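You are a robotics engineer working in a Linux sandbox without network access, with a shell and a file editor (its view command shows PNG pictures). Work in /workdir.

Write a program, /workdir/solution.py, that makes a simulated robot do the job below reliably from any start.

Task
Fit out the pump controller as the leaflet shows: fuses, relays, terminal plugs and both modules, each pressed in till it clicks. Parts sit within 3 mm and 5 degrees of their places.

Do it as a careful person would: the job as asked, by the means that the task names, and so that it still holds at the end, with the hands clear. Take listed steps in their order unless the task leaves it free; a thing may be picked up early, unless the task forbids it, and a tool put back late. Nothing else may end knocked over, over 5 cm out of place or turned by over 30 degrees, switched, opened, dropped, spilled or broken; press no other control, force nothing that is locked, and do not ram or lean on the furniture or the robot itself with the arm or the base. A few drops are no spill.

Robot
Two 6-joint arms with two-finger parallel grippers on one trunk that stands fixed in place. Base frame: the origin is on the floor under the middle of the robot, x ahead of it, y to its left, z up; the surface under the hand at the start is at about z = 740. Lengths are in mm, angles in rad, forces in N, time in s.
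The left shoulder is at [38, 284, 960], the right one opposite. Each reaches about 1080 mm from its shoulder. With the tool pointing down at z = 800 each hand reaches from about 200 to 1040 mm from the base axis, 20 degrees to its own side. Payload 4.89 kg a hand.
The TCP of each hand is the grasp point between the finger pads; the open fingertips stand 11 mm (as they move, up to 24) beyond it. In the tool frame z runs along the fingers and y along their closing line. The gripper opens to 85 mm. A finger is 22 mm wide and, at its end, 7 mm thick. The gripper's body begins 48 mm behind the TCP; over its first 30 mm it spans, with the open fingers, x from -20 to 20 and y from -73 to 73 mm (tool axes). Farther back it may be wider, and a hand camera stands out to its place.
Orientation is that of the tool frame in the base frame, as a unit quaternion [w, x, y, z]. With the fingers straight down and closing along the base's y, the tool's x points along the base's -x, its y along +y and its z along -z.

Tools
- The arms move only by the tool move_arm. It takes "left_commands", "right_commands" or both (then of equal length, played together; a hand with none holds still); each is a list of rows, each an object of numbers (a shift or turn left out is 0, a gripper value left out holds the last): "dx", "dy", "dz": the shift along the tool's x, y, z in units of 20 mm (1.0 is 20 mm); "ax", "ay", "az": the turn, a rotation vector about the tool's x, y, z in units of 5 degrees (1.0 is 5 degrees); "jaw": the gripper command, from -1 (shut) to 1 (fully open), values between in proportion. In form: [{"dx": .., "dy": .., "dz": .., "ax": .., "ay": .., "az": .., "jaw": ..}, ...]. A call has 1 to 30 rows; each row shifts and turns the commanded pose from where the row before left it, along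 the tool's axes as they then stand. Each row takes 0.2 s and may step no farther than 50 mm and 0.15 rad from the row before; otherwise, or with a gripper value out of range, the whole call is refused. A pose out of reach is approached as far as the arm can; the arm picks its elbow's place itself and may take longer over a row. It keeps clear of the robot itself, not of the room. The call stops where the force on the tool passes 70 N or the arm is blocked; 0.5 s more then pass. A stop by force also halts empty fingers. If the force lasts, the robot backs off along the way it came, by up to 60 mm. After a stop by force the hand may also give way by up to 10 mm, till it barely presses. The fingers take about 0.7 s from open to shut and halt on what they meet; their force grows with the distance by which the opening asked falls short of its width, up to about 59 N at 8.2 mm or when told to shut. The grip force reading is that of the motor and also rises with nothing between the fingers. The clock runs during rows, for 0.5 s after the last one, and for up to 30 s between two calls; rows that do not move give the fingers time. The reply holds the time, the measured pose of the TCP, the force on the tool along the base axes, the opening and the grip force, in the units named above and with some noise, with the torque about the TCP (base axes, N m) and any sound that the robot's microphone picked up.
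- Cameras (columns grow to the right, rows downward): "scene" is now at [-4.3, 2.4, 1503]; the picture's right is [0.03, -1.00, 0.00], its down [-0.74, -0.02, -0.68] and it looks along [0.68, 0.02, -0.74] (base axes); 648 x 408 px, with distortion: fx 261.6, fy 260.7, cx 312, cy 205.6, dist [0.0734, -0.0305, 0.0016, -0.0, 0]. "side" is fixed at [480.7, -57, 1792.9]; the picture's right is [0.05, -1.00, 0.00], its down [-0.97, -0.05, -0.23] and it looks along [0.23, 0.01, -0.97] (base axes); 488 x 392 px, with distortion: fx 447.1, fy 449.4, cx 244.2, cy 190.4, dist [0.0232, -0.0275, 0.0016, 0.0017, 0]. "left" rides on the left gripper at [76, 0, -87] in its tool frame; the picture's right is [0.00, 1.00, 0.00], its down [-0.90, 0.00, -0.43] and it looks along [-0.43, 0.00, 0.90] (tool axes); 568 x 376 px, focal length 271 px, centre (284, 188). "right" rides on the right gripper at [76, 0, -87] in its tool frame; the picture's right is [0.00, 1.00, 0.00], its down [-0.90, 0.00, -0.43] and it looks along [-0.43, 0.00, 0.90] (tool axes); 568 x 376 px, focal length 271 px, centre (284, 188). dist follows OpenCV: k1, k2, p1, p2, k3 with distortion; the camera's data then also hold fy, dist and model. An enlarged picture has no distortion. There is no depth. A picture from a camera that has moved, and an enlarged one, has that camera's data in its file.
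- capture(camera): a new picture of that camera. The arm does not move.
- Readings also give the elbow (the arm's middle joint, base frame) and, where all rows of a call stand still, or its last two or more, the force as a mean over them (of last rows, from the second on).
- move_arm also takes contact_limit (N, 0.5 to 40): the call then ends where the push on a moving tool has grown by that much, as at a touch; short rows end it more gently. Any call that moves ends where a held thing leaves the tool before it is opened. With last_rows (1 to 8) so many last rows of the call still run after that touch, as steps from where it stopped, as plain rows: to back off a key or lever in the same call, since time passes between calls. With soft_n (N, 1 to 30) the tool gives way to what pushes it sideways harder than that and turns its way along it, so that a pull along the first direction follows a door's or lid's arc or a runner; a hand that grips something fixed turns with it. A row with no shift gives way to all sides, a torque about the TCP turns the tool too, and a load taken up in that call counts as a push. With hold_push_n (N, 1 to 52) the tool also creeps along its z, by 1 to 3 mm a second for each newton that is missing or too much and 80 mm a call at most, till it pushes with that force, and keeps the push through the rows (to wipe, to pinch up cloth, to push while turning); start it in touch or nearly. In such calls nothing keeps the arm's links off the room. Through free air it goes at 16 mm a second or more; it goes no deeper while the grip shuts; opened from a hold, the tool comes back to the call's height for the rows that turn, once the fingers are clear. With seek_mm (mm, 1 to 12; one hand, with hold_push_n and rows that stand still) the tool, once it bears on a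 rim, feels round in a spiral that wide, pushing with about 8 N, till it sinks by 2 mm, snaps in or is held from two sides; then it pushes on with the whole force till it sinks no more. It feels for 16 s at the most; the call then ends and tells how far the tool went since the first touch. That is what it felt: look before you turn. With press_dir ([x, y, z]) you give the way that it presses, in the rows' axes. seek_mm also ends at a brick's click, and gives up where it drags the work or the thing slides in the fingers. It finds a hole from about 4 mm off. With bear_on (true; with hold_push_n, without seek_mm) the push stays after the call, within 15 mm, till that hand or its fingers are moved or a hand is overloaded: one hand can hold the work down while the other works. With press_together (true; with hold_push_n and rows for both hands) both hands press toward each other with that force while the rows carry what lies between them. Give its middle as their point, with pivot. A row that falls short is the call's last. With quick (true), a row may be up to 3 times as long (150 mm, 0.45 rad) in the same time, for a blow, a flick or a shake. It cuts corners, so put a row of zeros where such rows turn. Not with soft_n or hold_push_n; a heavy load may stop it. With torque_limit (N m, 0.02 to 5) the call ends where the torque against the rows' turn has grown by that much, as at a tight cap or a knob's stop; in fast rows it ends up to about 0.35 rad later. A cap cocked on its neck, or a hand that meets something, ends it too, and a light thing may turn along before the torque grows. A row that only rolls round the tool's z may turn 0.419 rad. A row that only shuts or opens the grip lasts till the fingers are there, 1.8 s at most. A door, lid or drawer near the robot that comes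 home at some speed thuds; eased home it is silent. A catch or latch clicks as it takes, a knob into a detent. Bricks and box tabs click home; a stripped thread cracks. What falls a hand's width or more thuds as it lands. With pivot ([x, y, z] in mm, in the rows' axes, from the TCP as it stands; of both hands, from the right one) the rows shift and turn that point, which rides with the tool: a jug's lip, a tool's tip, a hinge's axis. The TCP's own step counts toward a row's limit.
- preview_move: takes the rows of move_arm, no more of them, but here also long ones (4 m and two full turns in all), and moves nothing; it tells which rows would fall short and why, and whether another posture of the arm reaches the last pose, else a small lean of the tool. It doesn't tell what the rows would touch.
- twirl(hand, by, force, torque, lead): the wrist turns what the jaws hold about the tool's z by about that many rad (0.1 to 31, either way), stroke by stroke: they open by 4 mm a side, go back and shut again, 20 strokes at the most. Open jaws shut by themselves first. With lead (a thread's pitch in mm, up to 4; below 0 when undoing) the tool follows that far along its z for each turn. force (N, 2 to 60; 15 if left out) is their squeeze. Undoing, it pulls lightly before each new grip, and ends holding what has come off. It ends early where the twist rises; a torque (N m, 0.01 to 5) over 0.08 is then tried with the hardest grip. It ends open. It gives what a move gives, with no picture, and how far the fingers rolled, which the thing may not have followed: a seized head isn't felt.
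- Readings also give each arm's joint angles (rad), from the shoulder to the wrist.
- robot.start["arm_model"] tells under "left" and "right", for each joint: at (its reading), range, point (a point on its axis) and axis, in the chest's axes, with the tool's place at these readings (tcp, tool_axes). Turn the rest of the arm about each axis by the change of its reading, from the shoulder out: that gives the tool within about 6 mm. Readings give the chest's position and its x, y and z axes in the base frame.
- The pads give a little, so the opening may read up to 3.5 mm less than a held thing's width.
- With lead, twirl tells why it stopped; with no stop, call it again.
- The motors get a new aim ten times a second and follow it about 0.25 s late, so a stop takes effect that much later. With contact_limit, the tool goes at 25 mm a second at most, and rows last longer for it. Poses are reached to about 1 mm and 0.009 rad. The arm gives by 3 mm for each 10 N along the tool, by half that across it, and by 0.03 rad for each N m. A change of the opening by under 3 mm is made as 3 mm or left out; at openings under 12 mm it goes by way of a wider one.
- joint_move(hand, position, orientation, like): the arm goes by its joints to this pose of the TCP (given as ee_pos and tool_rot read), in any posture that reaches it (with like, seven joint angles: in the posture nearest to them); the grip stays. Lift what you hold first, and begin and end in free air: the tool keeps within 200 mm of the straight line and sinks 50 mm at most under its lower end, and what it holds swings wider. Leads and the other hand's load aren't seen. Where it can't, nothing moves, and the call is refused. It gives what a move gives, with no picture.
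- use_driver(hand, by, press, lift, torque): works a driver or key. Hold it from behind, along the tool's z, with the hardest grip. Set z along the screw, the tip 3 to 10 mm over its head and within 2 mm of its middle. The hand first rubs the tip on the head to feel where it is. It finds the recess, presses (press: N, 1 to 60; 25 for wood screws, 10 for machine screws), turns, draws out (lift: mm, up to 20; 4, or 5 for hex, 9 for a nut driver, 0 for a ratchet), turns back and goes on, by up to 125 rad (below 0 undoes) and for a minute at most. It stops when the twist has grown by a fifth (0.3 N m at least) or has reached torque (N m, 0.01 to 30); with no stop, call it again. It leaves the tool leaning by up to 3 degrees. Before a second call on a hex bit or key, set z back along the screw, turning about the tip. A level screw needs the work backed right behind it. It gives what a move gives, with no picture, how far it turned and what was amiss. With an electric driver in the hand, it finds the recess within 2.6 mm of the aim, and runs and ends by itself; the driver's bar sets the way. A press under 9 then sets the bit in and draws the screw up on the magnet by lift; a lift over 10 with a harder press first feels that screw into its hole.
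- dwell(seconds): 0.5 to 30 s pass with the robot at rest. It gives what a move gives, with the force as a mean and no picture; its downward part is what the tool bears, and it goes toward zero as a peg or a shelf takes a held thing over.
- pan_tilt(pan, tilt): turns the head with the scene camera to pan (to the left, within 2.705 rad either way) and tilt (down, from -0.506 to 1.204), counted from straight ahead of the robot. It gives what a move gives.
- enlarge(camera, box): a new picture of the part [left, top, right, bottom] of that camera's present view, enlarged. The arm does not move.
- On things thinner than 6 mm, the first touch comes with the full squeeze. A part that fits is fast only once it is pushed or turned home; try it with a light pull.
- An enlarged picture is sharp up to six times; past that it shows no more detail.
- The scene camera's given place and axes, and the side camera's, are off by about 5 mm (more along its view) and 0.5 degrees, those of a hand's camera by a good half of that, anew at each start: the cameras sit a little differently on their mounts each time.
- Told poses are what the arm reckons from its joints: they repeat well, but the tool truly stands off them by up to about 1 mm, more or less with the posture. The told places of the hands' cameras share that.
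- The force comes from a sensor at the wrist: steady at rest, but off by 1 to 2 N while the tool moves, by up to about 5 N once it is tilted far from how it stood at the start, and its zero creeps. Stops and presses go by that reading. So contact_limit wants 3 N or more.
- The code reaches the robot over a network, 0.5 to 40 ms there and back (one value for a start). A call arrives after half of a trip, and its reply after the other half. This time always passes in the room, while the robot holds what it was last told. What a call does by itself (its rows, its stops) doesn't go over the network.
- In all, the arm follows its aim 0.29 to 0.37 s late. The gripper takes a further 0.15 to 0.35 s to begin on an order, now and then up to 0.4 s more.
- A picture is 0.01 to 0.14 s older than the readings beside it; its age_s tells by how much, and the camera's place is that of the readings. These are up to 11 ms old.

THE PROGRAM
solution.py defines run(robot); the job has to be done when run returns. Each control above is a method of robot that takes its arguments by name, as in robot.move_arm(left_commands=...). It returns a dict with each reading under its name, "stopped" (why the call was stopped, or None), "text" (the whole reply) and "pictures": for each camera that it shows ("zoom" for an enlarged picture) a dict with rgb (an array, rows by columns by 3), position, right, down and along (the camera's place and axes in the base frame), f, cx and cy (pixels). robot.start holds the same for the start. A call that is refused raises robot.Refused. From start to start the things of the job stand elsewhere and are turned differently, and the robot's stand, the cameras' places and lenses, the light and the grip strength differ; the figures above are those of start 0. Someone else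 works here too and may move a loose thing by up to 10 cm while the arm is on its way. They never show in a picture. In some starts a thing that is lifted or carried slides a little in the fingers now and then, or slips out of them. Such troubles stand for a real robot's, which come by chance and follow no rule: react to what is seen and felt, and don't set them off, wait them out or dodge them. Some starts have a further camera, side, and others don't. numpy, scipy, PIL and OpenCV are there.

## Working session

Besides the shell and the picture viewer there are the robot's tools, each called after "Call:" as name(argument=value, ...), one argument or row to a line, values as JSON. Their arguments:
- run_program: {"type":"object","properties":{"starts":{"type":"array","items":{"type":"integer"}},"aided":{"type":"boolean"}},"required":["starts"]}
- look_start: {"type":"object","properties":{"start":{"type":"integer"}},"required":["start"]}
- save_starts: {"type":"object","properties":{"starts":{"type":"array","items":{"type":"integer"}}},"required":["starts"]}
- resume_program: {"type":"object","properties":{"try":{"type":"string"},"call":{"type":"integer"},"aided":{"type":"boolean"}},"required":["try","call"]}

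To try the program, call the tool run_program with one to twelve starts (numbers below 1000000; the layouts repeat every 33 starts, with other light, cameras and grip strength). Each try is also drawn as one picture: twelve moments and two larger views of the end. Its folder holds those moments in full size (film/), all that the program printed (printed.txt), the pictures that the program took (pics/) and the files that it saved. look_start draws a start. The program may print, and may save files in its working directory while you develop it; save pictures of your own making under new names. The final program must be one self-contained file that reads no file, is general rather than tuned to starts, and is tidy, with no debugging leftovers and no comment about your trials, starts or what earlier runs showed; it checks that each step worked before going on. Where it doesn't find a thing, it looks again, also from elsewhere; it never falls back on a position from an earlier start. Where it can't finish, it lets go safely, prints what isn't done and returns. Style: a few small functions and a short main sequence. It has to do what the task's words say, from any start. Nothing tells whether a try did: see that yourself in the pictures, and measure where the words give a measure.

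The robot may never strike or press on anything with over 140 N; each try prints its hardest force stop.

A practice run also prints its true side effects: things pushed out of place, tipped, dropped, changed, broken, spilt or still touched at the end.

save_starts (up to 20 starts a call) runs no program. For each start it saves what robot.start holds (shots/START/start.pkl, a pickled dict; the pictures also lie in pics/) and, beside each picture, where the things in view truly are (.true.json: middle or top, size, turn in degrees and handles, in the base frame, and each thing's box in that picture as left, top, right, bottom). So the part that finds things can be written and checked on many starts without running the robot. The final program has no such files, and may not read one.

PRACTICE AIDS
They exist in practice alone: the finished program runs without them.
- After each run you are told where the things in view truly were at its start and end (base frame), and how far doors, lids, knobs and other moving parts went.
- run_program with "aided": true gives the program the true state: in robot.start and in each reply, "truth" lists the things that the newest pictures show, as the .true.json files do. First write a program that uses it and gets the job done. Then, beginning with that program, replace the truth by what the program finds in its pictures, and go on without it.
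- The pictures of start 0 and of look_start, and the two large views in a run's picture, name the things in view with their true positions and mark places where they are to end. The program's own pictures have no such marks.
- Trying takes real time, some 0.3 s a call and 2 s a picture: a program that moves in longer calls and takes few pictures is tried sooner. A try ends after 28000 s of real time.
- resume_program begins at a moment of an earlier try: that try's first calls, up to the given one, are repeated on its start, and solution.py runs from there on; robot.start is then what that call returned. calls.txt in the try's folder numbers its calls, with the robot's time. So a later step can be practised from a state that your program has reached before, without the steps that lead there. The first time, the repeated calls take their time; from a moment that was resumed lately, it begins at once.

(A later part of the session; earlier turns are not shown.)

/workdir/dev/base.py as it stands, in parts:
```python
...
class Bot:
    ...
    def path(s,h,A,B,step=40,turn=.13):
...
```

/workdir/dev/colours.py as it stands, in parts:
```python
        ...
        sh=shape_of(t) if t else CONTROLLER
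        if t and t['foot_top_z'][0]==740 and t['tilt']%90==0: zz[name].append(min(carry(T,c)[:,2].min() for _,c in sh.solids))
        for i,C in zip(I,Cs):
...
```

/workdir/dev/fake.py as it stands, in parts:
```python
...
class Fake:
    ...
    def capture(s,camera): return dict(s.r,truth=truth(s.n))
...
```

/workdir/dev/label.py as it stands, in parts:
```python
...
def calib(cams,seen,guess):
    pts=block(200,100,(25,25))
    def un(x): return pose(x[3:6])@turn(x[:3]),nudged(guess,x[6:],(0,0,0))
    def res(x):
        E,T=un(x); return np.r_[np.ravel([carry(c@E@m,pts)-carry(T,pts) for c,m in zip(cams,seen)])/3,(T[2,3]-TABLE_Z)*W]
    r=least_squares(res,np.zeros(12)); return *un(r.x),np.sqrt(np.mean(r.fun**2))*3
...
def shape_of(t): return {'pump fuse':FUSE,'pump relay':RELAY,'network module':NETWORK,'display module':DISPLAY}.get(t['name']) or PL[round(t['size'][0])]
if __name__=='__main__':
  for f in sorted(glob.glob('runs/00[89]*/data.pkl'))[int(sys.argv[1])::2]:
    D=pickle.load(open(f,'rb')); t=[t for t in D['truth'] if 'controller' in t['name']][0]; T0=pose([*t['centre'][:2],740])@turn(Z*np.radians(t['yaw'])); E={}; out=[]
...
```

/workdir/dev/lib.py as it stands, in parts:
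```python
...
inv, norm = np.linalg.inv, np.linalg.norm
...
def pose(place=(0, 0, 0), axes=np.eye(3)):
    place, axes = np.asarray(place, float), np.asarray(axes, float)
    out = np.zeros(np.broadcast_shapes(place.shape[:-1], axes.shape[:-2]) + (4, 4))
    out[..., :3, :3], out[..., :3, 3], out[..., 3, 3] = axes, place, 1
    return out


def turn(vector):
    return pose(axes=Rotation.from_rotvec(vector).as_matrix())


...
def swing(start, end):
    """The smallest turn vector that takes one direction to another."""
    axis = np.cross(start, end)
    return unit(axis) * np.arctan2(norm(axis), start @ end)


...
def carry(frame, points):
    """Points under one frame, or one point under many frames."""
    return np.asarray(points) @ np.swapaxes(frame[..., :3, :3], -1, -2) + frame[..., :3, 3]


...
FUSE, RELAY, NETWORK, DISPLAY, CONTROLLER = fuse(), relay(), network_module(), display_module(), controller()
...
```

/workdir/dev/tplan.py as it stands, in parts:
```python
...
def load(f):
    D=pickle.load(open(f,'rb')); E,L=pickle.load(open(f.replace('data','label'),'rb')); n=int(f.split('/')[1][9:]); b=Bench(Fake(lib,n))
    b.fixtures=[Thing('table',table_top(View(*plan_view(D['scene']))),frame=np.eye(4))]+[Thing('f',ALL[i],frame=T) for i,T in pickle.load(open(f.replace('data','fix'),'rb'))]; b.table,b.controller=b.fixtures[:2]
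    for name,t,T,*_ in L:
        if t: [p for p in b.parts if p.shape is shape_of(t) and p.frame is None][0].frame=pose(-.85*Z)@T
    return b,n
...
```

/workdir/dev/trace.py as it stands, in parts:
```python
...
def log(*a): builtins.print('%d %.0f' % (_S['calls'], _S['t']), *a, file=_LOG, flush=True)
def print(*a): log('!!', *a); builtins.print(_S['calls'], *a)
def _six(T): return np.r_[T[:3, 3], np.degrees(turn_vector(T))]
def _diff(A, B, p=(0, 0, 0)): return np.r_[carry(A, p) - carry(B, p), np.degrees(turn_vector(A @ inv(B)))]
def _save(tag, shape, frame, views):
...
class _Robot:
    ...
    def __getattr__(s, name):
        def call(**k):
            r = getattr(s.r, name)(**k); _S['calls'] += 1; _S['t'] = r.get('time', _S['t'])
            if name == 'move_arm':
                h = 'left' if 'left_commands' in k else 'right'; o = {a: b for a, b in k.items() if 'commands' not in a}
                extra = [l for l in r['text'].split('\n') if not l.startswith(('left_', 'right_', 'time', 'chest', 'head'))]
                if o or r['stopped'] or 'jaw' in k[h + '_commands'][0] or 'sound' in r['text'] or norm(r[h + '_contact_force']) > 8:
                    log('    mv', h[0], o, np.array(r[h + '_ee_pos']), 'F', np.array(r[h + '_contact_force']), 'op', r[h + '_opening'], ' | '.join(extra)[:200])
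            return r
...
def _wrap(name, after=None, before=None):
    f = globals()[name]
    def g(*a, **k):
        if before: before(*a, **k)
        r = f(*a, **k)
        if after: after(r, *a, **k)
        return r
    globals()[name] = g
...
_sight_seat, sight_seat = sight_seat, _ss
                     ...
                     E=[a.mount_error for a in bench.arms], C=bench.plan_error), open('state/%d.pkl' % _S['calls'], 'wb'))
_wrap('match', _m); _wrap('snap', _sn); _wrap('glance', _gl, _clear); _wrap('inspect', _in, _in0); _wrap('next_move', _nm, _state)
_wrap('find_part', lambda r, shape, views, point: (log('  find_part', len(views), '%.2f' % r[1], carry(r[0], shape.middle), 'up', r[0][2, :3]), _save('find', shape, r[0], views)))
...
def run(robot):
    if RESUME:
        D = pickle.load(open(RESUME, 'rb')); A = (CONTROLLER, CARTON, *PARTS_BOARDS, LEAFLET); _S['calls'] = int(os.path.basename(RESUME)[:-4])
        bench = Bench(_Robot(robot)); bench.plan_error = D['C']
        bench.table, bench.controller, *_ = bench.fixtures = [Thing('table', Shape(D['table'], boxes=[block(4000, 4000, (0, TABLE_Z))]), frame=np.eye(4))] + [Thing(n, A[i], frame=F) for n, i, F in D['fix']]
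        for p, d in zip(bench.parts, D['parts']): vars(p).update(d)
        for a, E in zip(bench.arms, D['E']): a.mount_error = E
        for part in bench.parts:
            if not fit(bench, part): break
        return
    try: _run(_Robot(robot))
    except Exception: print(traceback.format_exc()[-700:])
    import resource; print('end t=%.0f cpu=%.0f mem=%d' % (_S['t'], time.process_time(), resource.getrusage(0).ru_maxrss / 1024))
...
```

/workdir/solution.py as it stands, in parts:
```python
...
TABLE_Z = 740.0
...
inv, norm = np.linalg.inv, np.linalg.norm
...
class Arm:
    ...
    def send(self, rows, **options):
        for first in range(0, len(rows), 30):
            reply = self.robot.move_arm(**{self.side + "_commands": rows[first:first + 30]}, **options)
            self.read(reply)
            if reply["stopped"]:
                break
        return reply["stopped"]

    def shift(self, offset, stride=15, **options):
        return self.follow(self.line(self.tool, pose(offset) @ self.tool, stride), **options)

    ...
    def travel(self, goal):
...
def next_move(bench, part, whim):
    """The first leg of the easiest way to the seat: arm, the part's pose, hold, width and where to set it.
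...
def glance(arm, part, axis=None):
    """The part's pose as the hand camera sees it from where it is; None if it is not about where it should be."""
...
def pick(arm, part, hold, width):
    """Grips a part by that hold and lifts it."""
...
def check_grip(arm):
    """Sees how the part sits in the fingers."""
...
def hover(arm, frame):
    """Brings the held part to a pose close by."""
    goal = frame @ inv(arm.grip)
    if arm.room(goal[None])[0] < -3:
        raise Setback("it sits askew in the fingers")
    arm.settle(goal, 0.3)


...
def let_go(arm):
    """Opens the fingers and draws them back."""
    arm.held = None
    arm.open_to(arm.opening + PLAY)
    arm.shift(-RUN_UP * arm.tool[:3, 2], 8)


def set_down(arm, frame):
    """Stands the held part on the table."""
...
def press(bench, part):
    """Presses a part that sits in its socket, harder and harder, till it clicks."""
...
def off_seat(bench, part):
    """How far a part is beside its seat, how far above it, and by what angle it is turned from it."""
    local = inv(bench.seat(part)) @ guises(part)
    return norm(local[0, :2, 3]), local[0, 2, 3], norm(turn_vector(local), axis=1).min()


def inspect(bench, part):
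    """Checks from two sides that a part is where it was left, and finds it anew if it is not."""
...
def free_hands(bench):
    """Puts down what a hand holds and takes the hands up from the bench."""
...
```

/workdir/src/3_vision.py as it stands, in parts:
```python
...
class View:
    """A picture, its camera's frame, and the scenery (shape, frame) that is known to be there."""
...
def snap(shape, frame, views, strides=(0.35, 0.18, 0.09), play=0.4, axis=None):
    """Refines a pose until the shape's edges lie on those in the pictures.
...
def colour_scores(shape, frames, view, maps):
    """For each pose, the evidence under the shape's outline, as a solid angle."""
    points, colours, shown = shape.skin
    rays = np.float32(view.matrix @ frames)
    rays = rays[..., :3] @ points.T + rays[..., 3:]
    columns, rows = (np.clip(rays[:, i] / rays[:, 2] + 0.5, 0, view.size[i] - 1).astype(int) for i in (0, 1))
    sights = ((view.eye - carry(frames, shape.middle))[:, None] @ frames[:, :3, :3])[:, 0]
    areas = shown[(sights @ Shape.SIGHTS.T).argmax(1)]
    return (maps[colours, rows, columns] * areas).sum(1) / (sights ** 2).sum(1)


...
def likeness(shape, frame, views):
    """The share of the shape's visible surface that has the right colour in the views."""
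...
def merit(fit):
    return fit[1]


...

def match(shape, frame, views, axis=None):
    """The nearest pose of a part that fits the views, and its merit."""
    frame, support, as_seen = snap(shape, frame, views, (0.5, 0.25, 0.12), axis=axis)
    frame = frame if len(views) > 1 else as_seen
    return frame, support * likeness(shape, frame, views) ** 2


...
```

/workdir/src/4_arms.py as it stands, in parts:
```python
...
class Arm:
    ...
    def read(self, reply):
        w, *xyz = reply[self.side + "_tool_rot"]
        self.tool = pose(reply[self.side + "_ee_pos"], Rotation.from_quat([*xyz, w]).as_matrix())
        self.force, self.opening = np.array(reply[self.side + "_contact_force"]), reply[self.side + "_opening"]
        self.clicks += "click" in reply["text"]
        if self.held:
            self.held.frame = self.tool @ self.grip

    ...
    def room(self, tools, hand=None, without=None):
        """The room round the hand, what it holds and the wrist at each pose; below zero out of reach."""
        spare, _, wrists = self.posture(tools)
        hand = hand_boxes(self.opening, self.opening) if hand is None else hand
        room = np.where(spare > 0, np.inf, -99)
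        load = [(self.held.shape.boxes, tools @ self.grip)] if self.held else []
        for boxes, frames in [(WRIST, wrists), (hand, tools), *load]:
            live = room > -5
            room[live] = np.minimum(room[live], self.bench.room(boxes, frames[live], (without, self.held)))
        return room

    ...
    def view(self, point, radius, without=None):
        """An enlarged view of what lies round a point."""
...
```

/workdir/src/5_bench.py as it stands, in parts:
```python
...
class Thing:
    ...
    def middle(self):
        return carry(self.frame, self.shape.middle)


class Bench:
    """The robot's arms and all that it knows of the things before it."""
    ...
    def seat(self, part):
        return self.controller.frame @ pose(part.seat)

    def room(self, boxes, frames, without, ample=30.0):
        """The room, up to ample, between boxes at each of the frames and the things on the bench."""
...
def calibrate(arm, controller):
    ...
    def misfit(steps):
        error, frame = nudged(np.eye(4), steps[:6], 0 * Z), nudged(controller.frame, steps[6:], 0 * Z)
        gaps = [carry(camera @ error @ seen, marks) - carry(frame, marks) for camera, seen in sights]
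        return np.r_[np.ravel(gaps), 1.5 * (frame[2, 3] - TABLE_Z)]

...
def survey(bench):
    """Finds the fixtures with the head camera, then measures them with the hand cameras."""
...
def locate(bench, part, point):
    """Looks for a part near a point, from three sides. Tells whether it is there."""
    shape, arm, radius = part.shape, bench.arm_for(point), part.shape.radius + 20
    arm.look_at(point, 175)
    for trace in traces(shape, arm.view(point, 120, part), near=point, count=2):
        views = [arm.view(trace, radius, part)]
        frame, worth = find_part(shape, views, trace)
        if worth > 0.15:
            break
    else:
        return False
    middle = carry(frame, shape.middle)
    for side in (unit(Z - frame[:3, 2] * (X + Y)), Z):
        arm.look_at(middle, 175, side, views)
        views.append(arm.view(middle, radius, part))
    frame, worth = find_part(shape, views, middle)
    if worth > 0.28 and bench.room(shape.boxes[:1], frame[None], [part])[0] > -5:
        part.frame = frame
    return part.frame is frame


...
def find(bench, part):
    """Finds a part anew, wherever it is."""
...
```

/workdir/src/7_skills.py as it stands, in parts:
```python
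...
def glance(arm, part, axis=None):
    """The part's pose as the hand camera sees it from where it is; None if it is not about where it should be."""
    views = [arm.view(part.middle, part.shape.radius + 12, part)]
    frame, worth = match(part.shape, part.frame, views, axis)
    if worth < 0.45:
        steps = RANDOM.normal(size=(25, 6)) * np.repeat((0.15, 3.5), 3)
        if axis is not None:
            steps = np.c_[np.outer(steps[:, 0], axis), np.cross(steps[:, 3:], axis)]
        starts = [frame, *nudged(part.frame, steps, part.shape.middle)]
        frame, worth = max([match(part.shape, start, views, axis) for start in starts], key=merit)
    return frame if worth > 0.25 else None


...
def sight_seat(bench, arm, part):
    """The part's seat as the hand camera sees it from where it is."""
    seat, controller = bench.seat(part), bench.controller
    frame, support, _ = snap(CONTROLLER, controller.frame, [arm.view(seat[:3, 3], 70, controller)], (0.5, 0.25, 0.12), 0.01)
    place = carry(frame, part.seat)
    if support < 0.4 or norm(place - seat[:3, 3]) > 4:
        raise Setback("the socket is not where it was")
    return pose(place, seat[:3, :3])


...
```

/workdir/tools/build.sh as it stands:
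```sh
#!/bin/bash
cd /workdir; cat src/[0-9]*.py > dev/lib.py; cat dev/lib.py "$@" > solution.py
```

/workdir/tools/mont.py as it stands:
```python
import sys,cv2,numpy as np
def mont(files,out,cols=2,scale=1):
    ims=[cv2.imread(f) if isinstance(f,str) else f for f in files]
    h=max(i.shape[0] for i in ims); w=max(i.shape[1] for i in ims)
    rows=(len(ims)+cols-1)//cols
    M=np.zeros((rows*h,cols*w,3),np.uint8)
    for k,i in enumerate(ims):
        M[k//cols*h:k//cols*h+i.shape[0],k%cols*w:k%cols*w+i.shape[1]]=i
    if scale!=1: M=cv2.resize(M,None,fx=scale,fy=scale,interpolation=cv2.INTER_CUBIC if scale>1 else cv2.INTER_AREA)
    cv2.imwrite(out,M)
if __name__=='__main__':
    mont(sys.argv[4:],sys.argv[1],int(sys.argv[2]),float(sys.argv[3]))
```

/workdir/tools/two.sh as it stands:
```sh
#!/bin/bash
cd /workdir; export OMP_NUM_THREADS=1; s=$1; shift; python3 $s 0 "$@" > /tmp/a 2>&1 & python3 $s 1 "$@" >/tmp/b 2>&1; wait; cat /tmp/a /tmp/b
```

```bash
cd /workdir && f=runs/010_start5/log.txt; for g in runs/010*/log.txt; do sed -i -E "s/(left|right) joints allow a turn about the tool's z of: \[[^]]*\]//; s/\| stops so far: [0-9]+, the hardest at [0-9]+ N//" $g; done; grep -o "heard: [a-z ,]*" runs/010*/log.txt | sort | uniq -c; grep -n "stopped" $f | grep -v "changed by as much" | cut -c1-300 | head; ls runs/010_start5; sed -n '259,260p' runs/010_start5/calls.txt | cut -c1-400; echo; awk '$1>=820' $f | grep -E "PLAN|touch|heard|!!|inspect" | cut -c1-110 | head -60
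```

```text
      1 runs/010_start0/log.txt:heard: snap
      2 runs/010_start5/log.txt:heard: snap
      2 runs/010_start5/log.txt:heard: snap 
      1 runs/010_start5/log.txt:heard: snap  
188:469 734     mv l {'hold_push_n': 24} [697.2  90.8 795.8] F [-0.5  0.4  1.7] op 0.0  | heard: snap  | stopped in row 4 (left hand): the force on the tool passed its limit at 70 N (the
calls.txt
dbg
film
film.png
log.txt
pics
printed.txt
solution.py
state
259 430.4 s move_arm
260 431.8 s move_arm

820 1204   touch [ 0.2  0.2  8.4  0.2 -0.3  0.1]
821 1204 !! relay: it does not go in
823 1212   touch [-0.7  0.1  9.3 -0.4  0.5 -0.1]
825 1215 PLAN relay left w 28 [938.5  58.2 752.5] -15 > -15 [ 492.6 -334.9  751. ] cpu 98
845 1250   touch [ 0.6 -0.2  1.3 -0.3  0.3  0.1]
852 1264  inspect 0.74 [-0.3  1.3  0.   0.2 -0.4  0.1] off [500.5 -14.9 149.1]
852 1264 PLAN relay left w 28 [ 502.8 -323.9  752.2] 45 > -45 seat cpu 99
877 1301   touch [ 0.3 -0.3  7.2 -0.  -0.  -0.1]
889 1311   touch [ 0.3  0.1  6.1  0.1  0.4 -0.2]
895 1320  inspect 0.66 [ 0.7 -0.6  1.2  0.3  0.2  0.5] off [1.  7.7 0.7]
904 1334     mv l {'hold_push_n': 36} [641.1 145.1 826.6] F [-8.   5.9 36.9] op 0.0  | heard: snap 
912 1345  inspect 0.71 [ 0.1  0.3  1.1 -0.4 -0.2  0.2] off [0.2 1.1 0.5]
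927 1368  inspect 0.70 [ 0.3  0.2  1.1 -0.3 -0.1  0.1] off [0.3 1.1 0.3]
944 1394  inspect 0.72 [ 0.3  0.2  1.1 -0.3 -0.2  0.2] off [0.4 1.1 0.5]
944 1394 PLAN relay left w 28 [648.1 485.7 752. ] 30 > -60 seat cpu 102
966 1426   touch [ 0.4  0.1  5.8 -0.2  0.2  0. ]
972 1438  inspect 0.54 [ 0.1 -0.2  1.5 -4.   0.4  0.1] off [1.2 7.6 4.2]
981 1453     mv l {'hold_push_n': 36} [697.1 140.6 827. ] F [-6.5 -3.  30.6] op 0.0  | heard: snap 
989 1463  inspect 0.73 [ 0.6  0.2  1.2 -0.4 -0.2  0.2] off [0.7 1.2 0.4]
1006 1488  inspect 0.74 [ 0.5  0.1  1.4 -0.2 -0.2  0.2] off [0.5 1.4 0.4]
1023 1513  inspect 0.73 [ 0.5  0.2  1.3 -0.2 -0.2  0.2] off [0.6 1.3 0.3]
1040 1538  inspect 0.75 [ 0.5  0.3  1.5 -0.4 -0.2  0.2] off [0.6 1.5 0.5]
1040 1538 PLAN green plug right w 23 [ 783.4 -279.4  751.2] 9 > 0 [ 502.5 -320.6  748.2] cpu 107
1059 1569   touch [-0.9 -0.7 -0.5 -0.3 -0.3 -0.1]
1065 1577  inspect 0.60 [-0.5  1.8  1.7  0.9  0.5 -0.3] off [370.3 -15.1  90.6]
1065 1577 PLAN green plug right w 23 [ 501.1 -323.9  749.4] 61 > -30 seat cpu 108
1087 1604   touch [ 0.6  0.8  9.5 -0.3 -0.1 -0. ]
1099 1613   touch [-0.2  0.7  7.9  0.1 -0.2 -0.4]
1111 1622   touch [ 0.6  0.6  8.1  0.1 -0.3  0.1]
1112 1624 !! green plug: it does not go in
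1114 1631   touch [ 0.8 -0.3  9.3 -0.2  0.1  0.3]
1123 1644 PLAN green plug right w 23 [ 502.1 -356.2  749. ] 59 > -30 seat cpu 112
1147 1675   touch [ 0.2  1.   8.9  0.2 -0.2 -0.3]
1159 1684   touch [-0.4 -0.2 10.5 -0.4  0.1  0.3]
1171 1693   touch [ 0.  -0.1  9.9  0.1 -0.   0.3]
1172 1694 !! green plug: it does not go in
1174 1702   touch [-0.1 -0.4 10.3 -0.4  0.  -0. ]
1183 1715 PLAN green plug left w 16 [ 500.5 -329.6  753.9] 0 > 0 seat cpu 116
1208 1751   touch [ 0.5 -0.5  8.8 -0.3  0.1 -0. ]
1220 1761   touch [ 0.9 -0.9  8.3 -0.5 -0.1 -0.1]
1233 1772   touch [ 0.4 -1.   8.   0.1 -0.1 -0.1]
1234 1772 !! green plug: it does not go in
1236 1780   touch [ 1.6 -1.   9.1 -0.3  0.1  0. ]
1246 1799 PLAN green plug left w 16 [ 504.6 -325.3  754.4] 0 > 0 seat cpu 120
1271 1837   touch [-0.2 -0.6  8.1 -0.2  0.1  0. ]
1283 1847   touch [-0.5  0.5  8.7  0.1  0.4  0.2]
1295 1856   touch [-0.3 -0.6  8.4 -0.1  0.3 -0.1]
1296 1857 !! green plug: it does not go in
1298 1865   touch [-0.2 -0.8  9.2  0.3 -0.   0.1]
1300 1868 PLAN orange plug right w 30 [ 677.  -237.7  759.2] 46 > -45 [577.5 350.  748.5] cpu 124
1319 1906   touch [-0.9  0.6  0.9  0.  -0.3 -0.2]
1326 1920  inspect 0.66 [ 1.6 -0.1 -0.   0.1  0.7  0.5] off [317.4 -15.2  91. ]
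1326 1920 PLAN orange plug left w 16 [578.2 350.4 753.8] 0 > 0 seat cpu 125
1351 1950   touch [-0.6 -1.   9.8 -0.3 -0.1  0.3]
1363 1959   touch [ 0.6  0.5  9.1 -0.  -0.1  0.2]
1375 1968   touch [ 0.5  0.4  9.1 -0.4 -0.1 -0.1]
1376 1969 !! orange plug: it does not go in
1378 1977   touch [-1.2 -0.4  9.7  0.1 -0.1  0.3]
1387 1989 PLAN orange plug left w 16 [577.5 350.5 754.5] 0 > 0 seat cpu 129
1411 2020   touch [ 0.1 -1.4  8.9  0.1 -0.1  0.3]
```

```bash
cd /workdir && d=runs/010_start5/dbg; e=runs/010_start0/dbg; python3 tools/mont.py /tmp/m.png 3 1 $(ls $d/108[0-6]_* | tail -2) $(ls $d/120[0-7]_* | tail -2) $d/0895_insp* $(ls $e/014[0-6]_grip* | tail -1) $(ls $e/025[0-5]_grip* | tail -1) $d/0549_seat0.jpg; awk '$1>=1183 && $1<=1221' runs/010_start5/log.txt | cut -c1-130;  awk '$1>=130 && $1<=147' runs/010_start0/log.txt | cut -c1-130 | tail -7; grep -h "stopped" runs/00[67]*/printed.txt | head -3 | cut -c1-400
```

```text
1183 1715   find_part 3 0.65 [ 500.5 -329.6  753.9] up [-0. -0.  1.]
1183 1715 PLAN green plug left w 16 [ 500.5 -329.6  753.9] 0 > 0 seat cpu 116
1184 1719     mv l {} [ 428.9  599.2 1000.8] F [ 0.2  0.3 -0.1] op 24.9  
1187 1727   glance 0.58 [-0.4 -0.1 -1.  -0.1 -0.2 -0.3]
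1191 1733     mv l {'contact_limit': 6} [ 501.1 -330.   778.7] F [ 0.2  0.4 -0.4] op 24.9  
1195 1738     mv l {} [ 502.  -328.8  778.8] F [0.4 0.1 0. ] op 16.7  
1198 1743   grip 0.59 [ 0.5 -0.   0.1 -0.   0.3 -0. ]
1199 1743   seat 0.75 [ 0.9 -0.2 -0.3  0.5 -0.9  0.2]
1203 1746   grip 0.61 [-0.6  0.4  0.4  0.  -0.1 -0. ]
1204 1746   seat 0.74 [ 1.1 -0.5 -0.5  0.5 -0.8  0.3]
1207 1750   hover [ 0.5  0.4 11.3 -0.2  0.1 -0. ] F [0.3 0.1 0. ]
1208 1751     mv l {'contact_limit': 4} [588.   40.6 802.3] F [ 0.1 -1.8  1.3] op 16.3   | stopped in row 6 (left hand): the force
1208 1751   touch [ 0.5 -0.5  8.8 -0.3  0.1 -0. ]
1210 1752   grip 0.61 [-0.4  0.   0.1  0.  -0.   0. ]
1211 1752   seat 0.75 [ 0.7 -0.1 -0.2  0.4 -1.1  0.1]
1215 1756   grip 0.61 [-0.2  0.4 -0.4  0.  -0.2 -0. ]
1216 1756   seat 0.76 [ 0.6  0.2  0.   0.4 -0.7  0.1]
1219 1759   hover [ 0.7  0.5 11.4 -0.2 -0.  -0.1] F [ 0.7 -0.2  0.1]
1220 1761     mv l {'contact_limit': 4} [587.9  40.9 802.2] F [ 1.4 -3.  -0.1] op 16.3   | stopped in row 7 (left hand): the force
1220 1761   touch [ 0.9 -0.9  8.3 -0.5 -0.1 -0.1]
135 262     mv l {} [750.   85.5 828. ] F [ 1.  -0.9  1.7] op 18.0 
137 266   glance 0.65 [  0.1   0.3  -0.  -18.4   0.4  -5. ]
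141 271     mv l {'contact_limit': 6} [685.2 119.9 766.9] F [ 1.  -0.2 -0.9] op 18.0 
143 274     mv l {} [686.5 119.8 768. ] F [ 0.9 -0.1 -1. ] op 10.1 
146 280   grip 0.23 [-7.7 -0.1  8.2 -0.  -9.2 -0. ]
146 280 !! fuse: it has slipped
147 284   hover [ 1.1 -0.8 23.7 -0.1  0.1 -0.1] F [ 0.7 -0.6  1.2]
{'dz': 0.25} 10 {'contact_limit': 5} moved [ -0.6   0.3 -36.3] dt 2.4 [0.0, 0.0, 1.0, 0.001] [-0.3, 0.6, 2.0] stopped in row 9 (right hand): the force on the tool changed by as much as was asked; the commanded pose now lies on the row's line, as far along as the tool got z 764.0
left_jo ['stopped', 'text', 'time', 'left_ee_pos', 'left_tool_rot', 'left_contact_force', 'left_torque', 'left_opening', 'left_grasp_force', 'left_joint angles', 'left_elbow', 'right_ee_pos', 'right_tool_rot', 'right_contact_force', 'right_torque', 'right_opening', 'right_grasp_force', 'right_joint angles', 'right_elbow', "right joints allow a turn about the tool's z of", 'chest position', 'chest 
{'dz': 0.05} 6 {'contact_limit': 5} moved [ 0.   0.  -2.4] dt 1.3 [0.0, 0.0, 1.0, 0.001] [0.0, -0.1, 0.7] stopped in row 4 (right hand): the force on the tool changed by as much as was asked; the commanded pose now lies on the row's line, as far along as the tool got z 764.0
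```

View /tmp/m.png

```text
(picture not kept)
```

```bash
cd /workdir && python3 - <<'E'
p='src/3_vision.py'; s=open(p).read()
s=s.replace('''    frame, support, as_seen = snap(shape, frame, views, (0.5, 0.25, 0.12), axis=axis)
    frame = frame if len(views) > 1 else as_seen
    return frame, support * likeness(shape, frame, views) ** 2
''','''    frame, support = outline_match(shape, frame, views)
    return frame, support * likeness(shape, frame, views) ** 2
''').replace('''def match(shape, frame, views, axis=None):
    """The nearest pose of a part that fits the views, and its merit."""''','''def outline_match(shape, start, views, axis=None):
    """The nearest pose of a part that fits the edges in the views, and its merit."""
    frame, support, as_seen = snap(shape, start, views, (0.5, 0.25, 0.12), axis=axis)
    frame = frame if len(views) > 1 else as_seen
    if shape is FUSE:
        frame = pose(frame[:3, 3]) @ turn(swing(start[:3, 0], frame[:3, 0])) @ pose(axes=start[:3, :3])
    return frame, support


def match(shape, frame, views):
    """The same, with the colours counting too."""''')
s=s.replace('''    points, colours, shown = shape.skin
    rays = np.float32(view.matrix @ frames)''','''    if len(frames) > 300:
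        return np.concatenate([colour_scores(shape, frames[i:i + 300], view, maps) for i in range(0, len(frames), 300)])
    points, colours, shown = shape.skin
    rays = np.float32(view.matrix @ frames)''')
open(p,'w').write(s)
p='src/4_arms.py'; s=open(p).read()
s=s.replace("if self.held else []","if self.held not in (None, without) else []").replace('self.clicks += "click" in reply["text"]','self.clicks += any(sound in reply["text"] for sound in ("click", "snap"))')
open(p,'w').write(s)
p='src/7_skills.py'; s=open(p).read()
s=s.replace("frame, worth = match(part.shape, part.frame, views, axis)","frame, worth = outline_match(part.shape, part.frame, views, axis)").replace("max([match(part.shape, start, views, axis)","max([outline_match(part.shape, start, views, axis)").replace("return frame if worth > 0.25 else None","return frame if worth > 0.35 else None")
open(p,'w').write(s)
p='dev/trace.py'; s=open(p).read()
s=s.replace("_wrap('match', _m)","_wrap('outline_match', _m)").replace("('left_', 'right_', 'time', 'chest', 'head')","('left', 'right', 'time', 'chest', 'head', 'stops so')").replace("' | '.join(extra)[:200]","' | '.join(extra).replace('the force on the tool changed by as much as was asked', 'TOUCH').split(';')[0][:160]").replace("'sound' in r","'heard' in r")
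s=s.replace("def print(*a): log('!!', *a); builtins.print(_S['calls'], *a)","def print(*a):\n    log('!!', *a); _S['pic'] += 1\n    if _S['pic'] < 4 or a[0][:3] in ('end', 'Tra', 'not'): builtins.print(_S['calls'], *a)").replace("print(traceback.format_exc()[-700:])","print('Tra', traceback.format_exc()[-500:])")
open(p,'w').write(s)
E
cat > /tmp/cz.py <<'E'
import sys; sys.path[:0]=['dev','tools']
import label; from label import *
for f in sorted(glob.glob('runs/00[89]*/data.pkl'))[int(sys.argv[1])::2]:
    D=pickle.load(open(f,'rb')); _,L=pickle.load(open(f.replace('data','label'),'rb')); t=[t for t in D['truth'] if 'controller' in t['name']][0]; T0=pose([*t['centre'][:2],740])@turn(Z*np.radians(t['yaw']))
    for h in('left','right'):
        S=[s for s in D['shots'] if s['hand']==h and s['tag']=='ctrl']; R=[snap(CONTROLLER,T0,[View(s,s['C'])],(1.5,.8,.4,.25),play=.01) for s in S]; o=[]
        for W in (0,.5,20):
            label.W=W; E,T,rms=calib([s['C'] for s,r in zip(S,R) if r[1]>.6],[inv(s['C'])@r[0] for s,r in zip(S,R) if r[1]>.6],T0); z=[]
            for name,t,F,I,sup,Cs in L:
                if t and sup>.5 and D['shots'][I[0]]['hand']==h and t['foot_top_z'][0] in(740,750) and t['tilt']%90==0:
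                    sh=shape_of(t); F=snap(sh,F,[View(D['shots'][i],D['shots'][i]['C']@E) for i in I],(.5,.25,.12))[0]; z.append(min(carry(F,c)[:,2].min() for _,c in sh.solids)-t['foot_top_z'][0])
            o.append(np.mean(z))
        print(*o)
E
tools/build.sh dev/trace.py; tools/two.sh /tmp/cz.py | python3 -c "
import sys,numpy as np; a=np.loadtxt(sys.stdin); print(a.mean(0),a.std(0),a.min(0),a.max(0))"; awk '$1<=236' runs/010_start5/log.txt | grep -E "FIND|find_part" | cut -c1-70 | awk '{printf "%s %s %s %s %s %s; ", $2,$3=="FIND"?"\n"$4:$4,$5,$6,$7,$8}'
```

```text
[0.71780027 0.68983196 0.64817457] [0.44061372 0.35705873 0.25149995] [-0.46079834 -0.1811193   0.15979207] [1.53223487 1.15317065 1.01066661]
95 
display module   ; 100 1 0.83 [772.4 -44.5 752.9]; 107 3 0.79 [772.3 -44.1 752.7]; 107 
network module   ; 118 1 0.81 [ 754.8 -239.2; 127 3 0.75 [ 754.9 -239.; 127 
relay    ; 137 1 0.77 [756.3 240.1 756.6]; 145 3 0.74 [756. 240. 756.2]; 145 
relay    ; 151 1 0.75 [939.1 58. 753.; 160 3 0.72 [938.5 58.2 752.5]; 160 
relay    ; 172 1 0.21 [ 680.3 -235.1; 181 3 0.16 [ 691.2 -239.4; 188 1 0.78 [704.6 438. 752.7]; 195 3 0.00 [715.4 440.7 703.1]; 202 1 0.18 [ 679.8 -244.4; 210 3 0.15 [ 677.4 -235.8; 214 1 0.45 [ 675. -236.8; 223 3 0.20 [ 685. -238.1; 226 1 0.45 [ 678.1 -239.2; 234 3 0.30 [ 682.5 -237.9; 238 1 0.45 [ 675.7 -237.3; 247 3 0.18 [ 676.3 -236.4; 258 1 0.39 [ 677.9 -238.3; 266 3 0.21 [ 686.4 -237.8; 274 1 0.81 [648.4 486.3 752.4]; 280 3 0.73 [648.1 485.7 752.; 280 
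blue plug   ; 290 1 0.61 [929.4 -74.5 748.9]; 300 3 0.54 [929.7 -75. 749.1]; 300 
orange plug   ; 305 1 0.65 [ 676.9 -237.7; 313 3 0.64 [ 677. -237.7; 313 
green plug   ; 318 1 0.70 [ 783.9 -279.4; 325 3 0.65 [ 783.4 -279.4; 325 
fuse    ; 337 1 0.70 [743.5 498.1 746.4]; 345 3 0.65 [743.7 497.9 746.4]; 345 
fuse    ; 356 1 0.64 [651.4 335.8 743.9]; 364 3 0.63 [651.5 335.8 746.2]; 364 
fuse    ; 375 1 0.40 [743.5 497.7 743.6]; 383 3 0.41 [743.6 497.8 746.1]; 387 1 0.74 [947.2 353.4 746.4]; 395 3 0.69 [947.3 353.5 746.1]; 
```

```bash
cd /workdir && python3 - <<'E'
p='src/5_bench.py'; s=open(p).read()
s=s.replace("1.5 * (frame[2, 3] - TABLE_Z)","60 * (frame[2, 3] - TABLE_Z)")
s=s.replace("worth > 0.28 and bench.room(shape.boxes[:1], frame[None], [part])[0] > -5","worth > 0.38 and bench.room(shape.boxes[:1], frame[None], [part])[0] > -4").replace("if worth > 0.15:","if worth > 0.25:")
open(p,'w').write(s)
p='src/3_vision.py'; s=open(p).read()
s=s.replace("support * likeness(shape, frame, views) ** 2","support * likeness(shape, frame, views)")
open(p,'w').write(s)
E
cat > dev/e4.py <<'E'
def set_in(bench, arm):
    part = arm.held
    clear = pose((3 + max(8, -part.shape.extent[0, 0, 2])) * Z)
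    arm.travel(pose(10 * Z) @ clear @ bench.seat(part) @ inv(arm.grip))
    for _ in range(2):
        check_grip(arm); seat = sight_seat(bench, arm, part); hover(arm, clear @ seat)
    F0=arm.force; c=arm.clicks; R=seat[:3,:3]
    for i in range(16):
        arm.send([dict(zip(('dx','dy','dz'),(-2*arm.tool[2,:3]/20).tolist()))])
        log('  PUSH',_six(inv(seat)@part.frame),(arm.force-F0)@R,arm.clicks-c)
        if arm.force[2]-F0[2]>42 or arm.clicks>c: break
    glance(arm,part,arm.tool[:3,1]); part.clicked=arm.clicks>c
    for i in range(3):
        f=(arm.force-F0)@arm.tool[:3,:3]
        if norm(f)<4: break
        arm.shift(arm.tool[:3,:3]@(f*(.15,.15,.3))); log('  RELAX',_six(inv(seat)@part.frame),(arm.force-F0)@R)
    let_go(arm)
def _run(robot):
    bench = Bench(robot); survey(bench); P=bench.parts
    tr=robot.capture(camera='scene')['truth']+robot.start['truth']; PL={23:P[6],30:P[7],38:P[8]}; seen=[]
    for t in tr:
        c=np.array(t['centre'])
        if any(norm(c-s)<3 for s in seen): continue
        seen.append(c); n=t['name']
        p=PL[round(t['size'][0])] if 'plug' in n else next((p for p in P if p.name in n and p.frame is None),None)
        if p: p.frame=pose(c)@turn(Z*np.radians(t['yaw']))@turn(X*np.radians(t['tilt']))@pose(-p.shape.middle); p.doubtful=True
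    k=int(P[9].middle[0])%3
    for part in (P[3+k],P[6+k],P[10],P[9]):
        try:
            find(bench,part)
            for i in range(3):
                arm, part.frame, hold, width, stop = next_move(bench, part, 0); pick(arm, part, hold, width)
                set_in(bench, arm) if stop is None else set_down(arm, stop)
                inspect(bench,part)
                if stop is None: break
            if not part.clicked and off_seat(bench,part)[0]<3: press(bench,part); part.frame=bench.seat(part); inspect(bench,part)
        except Setback as e: print(part.name,e); free_hands(bench)
E
tools/build.sh dev/trace.py dev/e4.py; grep -c "60 \* (frame" solution.py
```

```text
1
```

Call:
run_program(
  starts=[5,8,21,3],
  aided=true,
)

```text
start 5: the program ran to its end; ended at 463 s after 329 calls; force stops 0; side effects: none; picture: runs/011_start5/film.png
truly, at the start (base frame, mm): pump controller middle [707.0, 95.0, 762.0], turned -1.0 degrees; pump relay middle [705.0, 437.0, 751.0], turned 116.0 degrees; pump fuse middle [947.0, 353.0, 745.0], turned 104.0 degrees; pump relay middle [756.0, 239.0, 755.0], turned 161.0 degrees; pump fuse middle [744.0, 497.0, 745.0], turned -17.0 degrees; pump relay middle [939.0, 57.0, 751.0], turned 56.0 degrees; pump fuse middle [652.0, 335.0, 745.0], turned 73.0 degrees; terminal plug middle [784.0, -280.0, 750.0], turned 20.0 degrees; terminal plug middle [677.0, -238.0, 758.0], turned 91.0 degrees; terminal plug middle [930.0, -75.0, 748.0], turned 38.0 degrees; network module middle [756.0, -240.0, 761.0], turned -97.0 degrees; display module middle [772.0, -45.0, 751.0], turned 88.0 degrees; stock carton middle [780.0, 630.0, 770.0], turned -87.0 degrees; parts board middle [834.0,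 366.0, 751.0], turned -72.0 degrees; parts board middle [750.0, -184.0, 751.0], turned -89.0 degrees; stock carton middle [950.0, 620.0, 770.0], turned -94.0 degrees
truly, at the end (base frame, mm): pump controller middle [707.0, 95.0, 762.0], turned -1.0 degrees; pump relay middle [587.0, 145.0, 781.0], turned -1.0 degrees; pump fuse middle [947.0, 353.0, 745.0], turned 104.0 degrees; pump relay middle [756.0, 239.0, 755.0], turned 161.0 degrees; pump fuse middle [744.0, 497.0, 745.0], turned -17.0 degrees; pump relay middle [939.0, 57.0, 751.0], turned 56.0 degrees; pump fuse middle [652.0, 335.0, 745.0], turned 73.0 degrees; terminal plug middle [586.0, 40.0, 769.0], turned -1.0 degrees; terminal plug middle [677.0, -238.0, 758.0], turned 91.0 degrees; terminal plug middle [930.0, -75.0, 748.0], turned 38.0 degrees; network module middle [765.0, 143.0, 780.0], turned -1.0 degrees; display module middle [806.0, 58.0, 769.0], turned -1.0 degrees; parts board middle [834.0, 366.0, 751.0], turned -72.0 degrees; leaflet middle [1116.0, 90.0, 873.0], turned -91.0 degrees; parts board middle [750.0, -184.0, 751.0], turned -89.0 degrees
329 end t=463 cpu=37 mem=336

start 8: the program ran to its end; ended at 302 s after 185 calls; force stops 1, the hardest at 70 N; side effects: none; picture: runs/011_start8/film.png
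truly, at the start (base frame, mm): pump controller middle [700.0, -24.0, 762.0], turned -172.0 degrees; pump relay middle [923.0, 332.0, 751.0], turned -8.0 degrees; pump fuse middle [801.0, 194.0, 755.0], turned 115.0 degrees; pump relay middle [747.0, 353.0, 751.0], turned 7.0 degrees; pump fuse middle [865.0, 137.0, 745.0], turned 14.0 degrees; pump relay middle [705.0, 244.0, 761.0], turned 12.0 degrees; pump fuse middle [790.0, 363.0, 745.0], turned 95.0 degrees; terminal plug middle [915.0, -384.0, 748.0], turned -11.0 degrees; terminal plug middle [895.0, -426.0, 748.0], turned -146.0 degrees; terminal plug middle [776.0, -371.0, 758.0], turned -142.0 degrees; network module middle [671.0, -380.0, 755.0], turned -57.0 degrees; display module middle [882.0, -317.0, 755.0], turned -135.0 degrees; stock carton middle [780.0, 480.0, 770.0], turned -87.0 degrees; parts board middle [800.0, 235.0, 751.0], turned -90.0 degrees; parts board middle [783.0, -346.0, 751.0], turned -77.0 degrees; stock carton middle [950.0, 470.0, 770.0], turned -94.0 degrees
truly, at the end (base frame, mm): pump controller middle [700.0, -24.0, 762.0], turned -172.0 degrees; pump relay middle [923.0, 332.0, 751.0], turned -8.0 degrees; pump fuse middle [801.0, 194.0, 755.0], turned 115.0 degrees; pump relay middle [747.0, 353.0, 751.0], turned 7.0 degrees; pump fuse middle [865.0, 137.0, 745.0], turned 14.0 degrees; pump relay middle [717.0, -69.0, 781.0], turned -172.0 degrees; pump fuse middle [790.0, 363.0, 745.0], turned 95.0 degrees; terminal plug middle [915.0, -384.0, 748.0], turned -11.0 degrees; terminal plug middle [895.0, -426.0, 748.0], turned -146.0 degrees; terminal plug middle [802.0, -356.0, 758.0], turned -142.0 degrees; network module middle [634.0, -145.0, 749.0], turned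 -25.0 degrees; display module middle [829.0, -161.0, 752.0], turned -104.0 degrees; parts board middle [800.0, 235.0, 751.0], turned -90.0 degrees; stock carton middle [780.0, 480.0, 770.0], turned -87.0 degrees
138 blue plug it has moved
159 display module the arm did not get there
181 network module the arm did not get there
185 end t=302 cpu=37 mem=336

start 21: the program ran to its end; ended at 528 s after 331 calls; force stops 0; side effects: none; picture: runs/011_start21/film.png
truly, at the start (base frame, mm): pump controller middle [669.0, 112.0, 762.0], turned 178.0 degrees; pump relay middle [879.0, 134.0, 751.0], turned -132.0 degrees; pump fuse middle [891.0, 247.0, 745.0], turned 73.0 degrees; pump relay middle [707.0, 511.0, 751.0], turned -3.0 degrees; pump fuse middle [780.0, 270.0, 745.0], turned 23.0 degrees; pump relay middle [872.0, 181.0, 751.0], turned -173.0 degrees; pump fuse middle [768.0, 325.0, 755.0], turned -91.0 degrees; terminal plug middle [614.0, -117.0, 758.0], turned 139.0 degrees; terminal plug middle [939.0, -95.0, 748.0], turned -41.0 degrees; terminal plug middle [887.0, -304.0, 748.0], turned -159.0 degrees; network module middle [795.0, -271.0, 754.0], turned -8.0 degrees; display module middle [749.0, -190.0, 762.0], turned -169.0 degrees; parts board middle [777.0, 384.0, 751.0], turned -91.0 degrees; parts board middle [688.0, -198.0, 751.0], turned -100.0 degrees; stock carton middle [712.0, 620.0, 770.0], turned -83.0 degrees
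truly, at the end (base frame, mm): pump controller middle [669.0, 113.0, 762.0], turned 178.0 degrees; pump relay middle [787.0, 63.0, 789.0], turned 178.0 degrees; pump fuse middle [891.0, 247.0, 745.0], turned 73.0 degrees; pump relay middle [707.0, 511.0, 751.0], turned -3.0 degrees; pump fuse middle [780.0, 270.0, 745.0], turned 23.0 degrees; pump relay middle [872.0, 181.0, 751.0], turned -173.0 degrees; pump fuse middle [768.0, 325.0, 755.0], turned -91.0 degrees; terminal plug middle [702.0, 139.0, 763.0], turned -78.0 degrees; terminal plug middle [939.0, -95.0, 748.0], turned -41.0 degrees; terminal plug middle [887.0, -304.0, 748.0], turned -159.0 degrees; network module middle [611.0, 67.0, 780.0], turned 178.0 degrees; display module middle [571.0, 152.0, 769.0], turned 178.0 degrees; parts board middle [688.0, -198.0, 751.0], turned -100.0 degrees; parts board middle [777.0, 384.0, 751.0], turned -91.0 degrees
211 green plug the arm did not get there
331 end t=528 cpu=40 mem=336

start 3: the program ran to its end; ended at 301 s after 214 calls; force stops 0; side effects: none; picture: runs/011_start3/film.png
truly, at the start (base frame, mm): pump controller middle [761.0, 161.0, 762.0], turned -167.0 degrees; pump relay middle [859.0, 454.0, 758.0], turned 94.0 degrees; pump fuse middle [944.0, 440.0, 745.0], turned 75.0 degrees; pump relay middle [748.0, 519.0, 761.0], turned -86.0 degrees; pump fuse middle [677.0, 457.0, 755.0], turned 108.0 degrees; pump relay middle [815.0, 538.0, 756.0], turned 92.0 degrees; pump fuse middle [662.0, 317.0, 745.0], turned -127.0 degrees; terminal plug middle [843.0, -26.0, 748.0], turned 59.0 degrees; terminal plug middle [931.0, -97.0, 748.0], turned 152.0 degrees; terminal plug middle [926.0, -188.0, 748.0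], turned 75.0 degrees; network module middle [621.0, -66.0, 749.0], turned 81.0 degrees; display module middle [654.0, -148.0, 755.0], turned 52.0 degrees; parts board middle [761.0, -142.0, 751.0], turned -71.0 degrees; stock carton middle [780.0, -380.0, 770.0], turned -92.0 degrees; parts board middle [752.0, 441.0, 751.0], turned -93.0 degrees; stock carton middle [780.0, 680.0, 770.0], turned -87.0 degrees
truly, at the end (base frame, mm): pump controller middle [761.0, 162.0, 762.0], turned -167.0 degrees; pump relay middle [888.0, 142.0, 781.0], turned -167.0 degrees; pump fuse middle [944.0, 440.0, 745.0], turned 75.0 degrees; pump relay middle [748.0, 519.0, 761.0], turned -86.0 degrees; pump fuse middle [677.0, 457.0, 755.0], turned 108.0 degrees; pump relay middle [815.0, 538.0, 756.0], turned 92.0 degrees; pump fuse middle [662.0, 317.0, 745.0], turned -127.0 degrees; terminal plug middle [835.0, 322.0, 748.0], turned -145.0 degrees; terminal plug middle [931.0, -97.0, 748.0], turned 152.0 degrees; terminal plug middle [926.0, -188.0, 748.0], turned 75.0 degrees; network module middle [621.0, -66.0, 749.0], turned 81.0 degrees; display module middle [654.0, -148.0, 755.0], turned 52.0 degrees; leaflet middle [1107.0, 95.0, 873.0], turned -85.0 degrees; parts board middle [752.0, 441.0, 751.0], turned -93.0 degrees; parts board middle [761.0, -142.0, 751.0], turned -71.0 degrees
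208 green plug there is no place to look from
210 display module there is no clear way
212 network module there is no clear way
214 end t=301 cpu=31 mem=353
```

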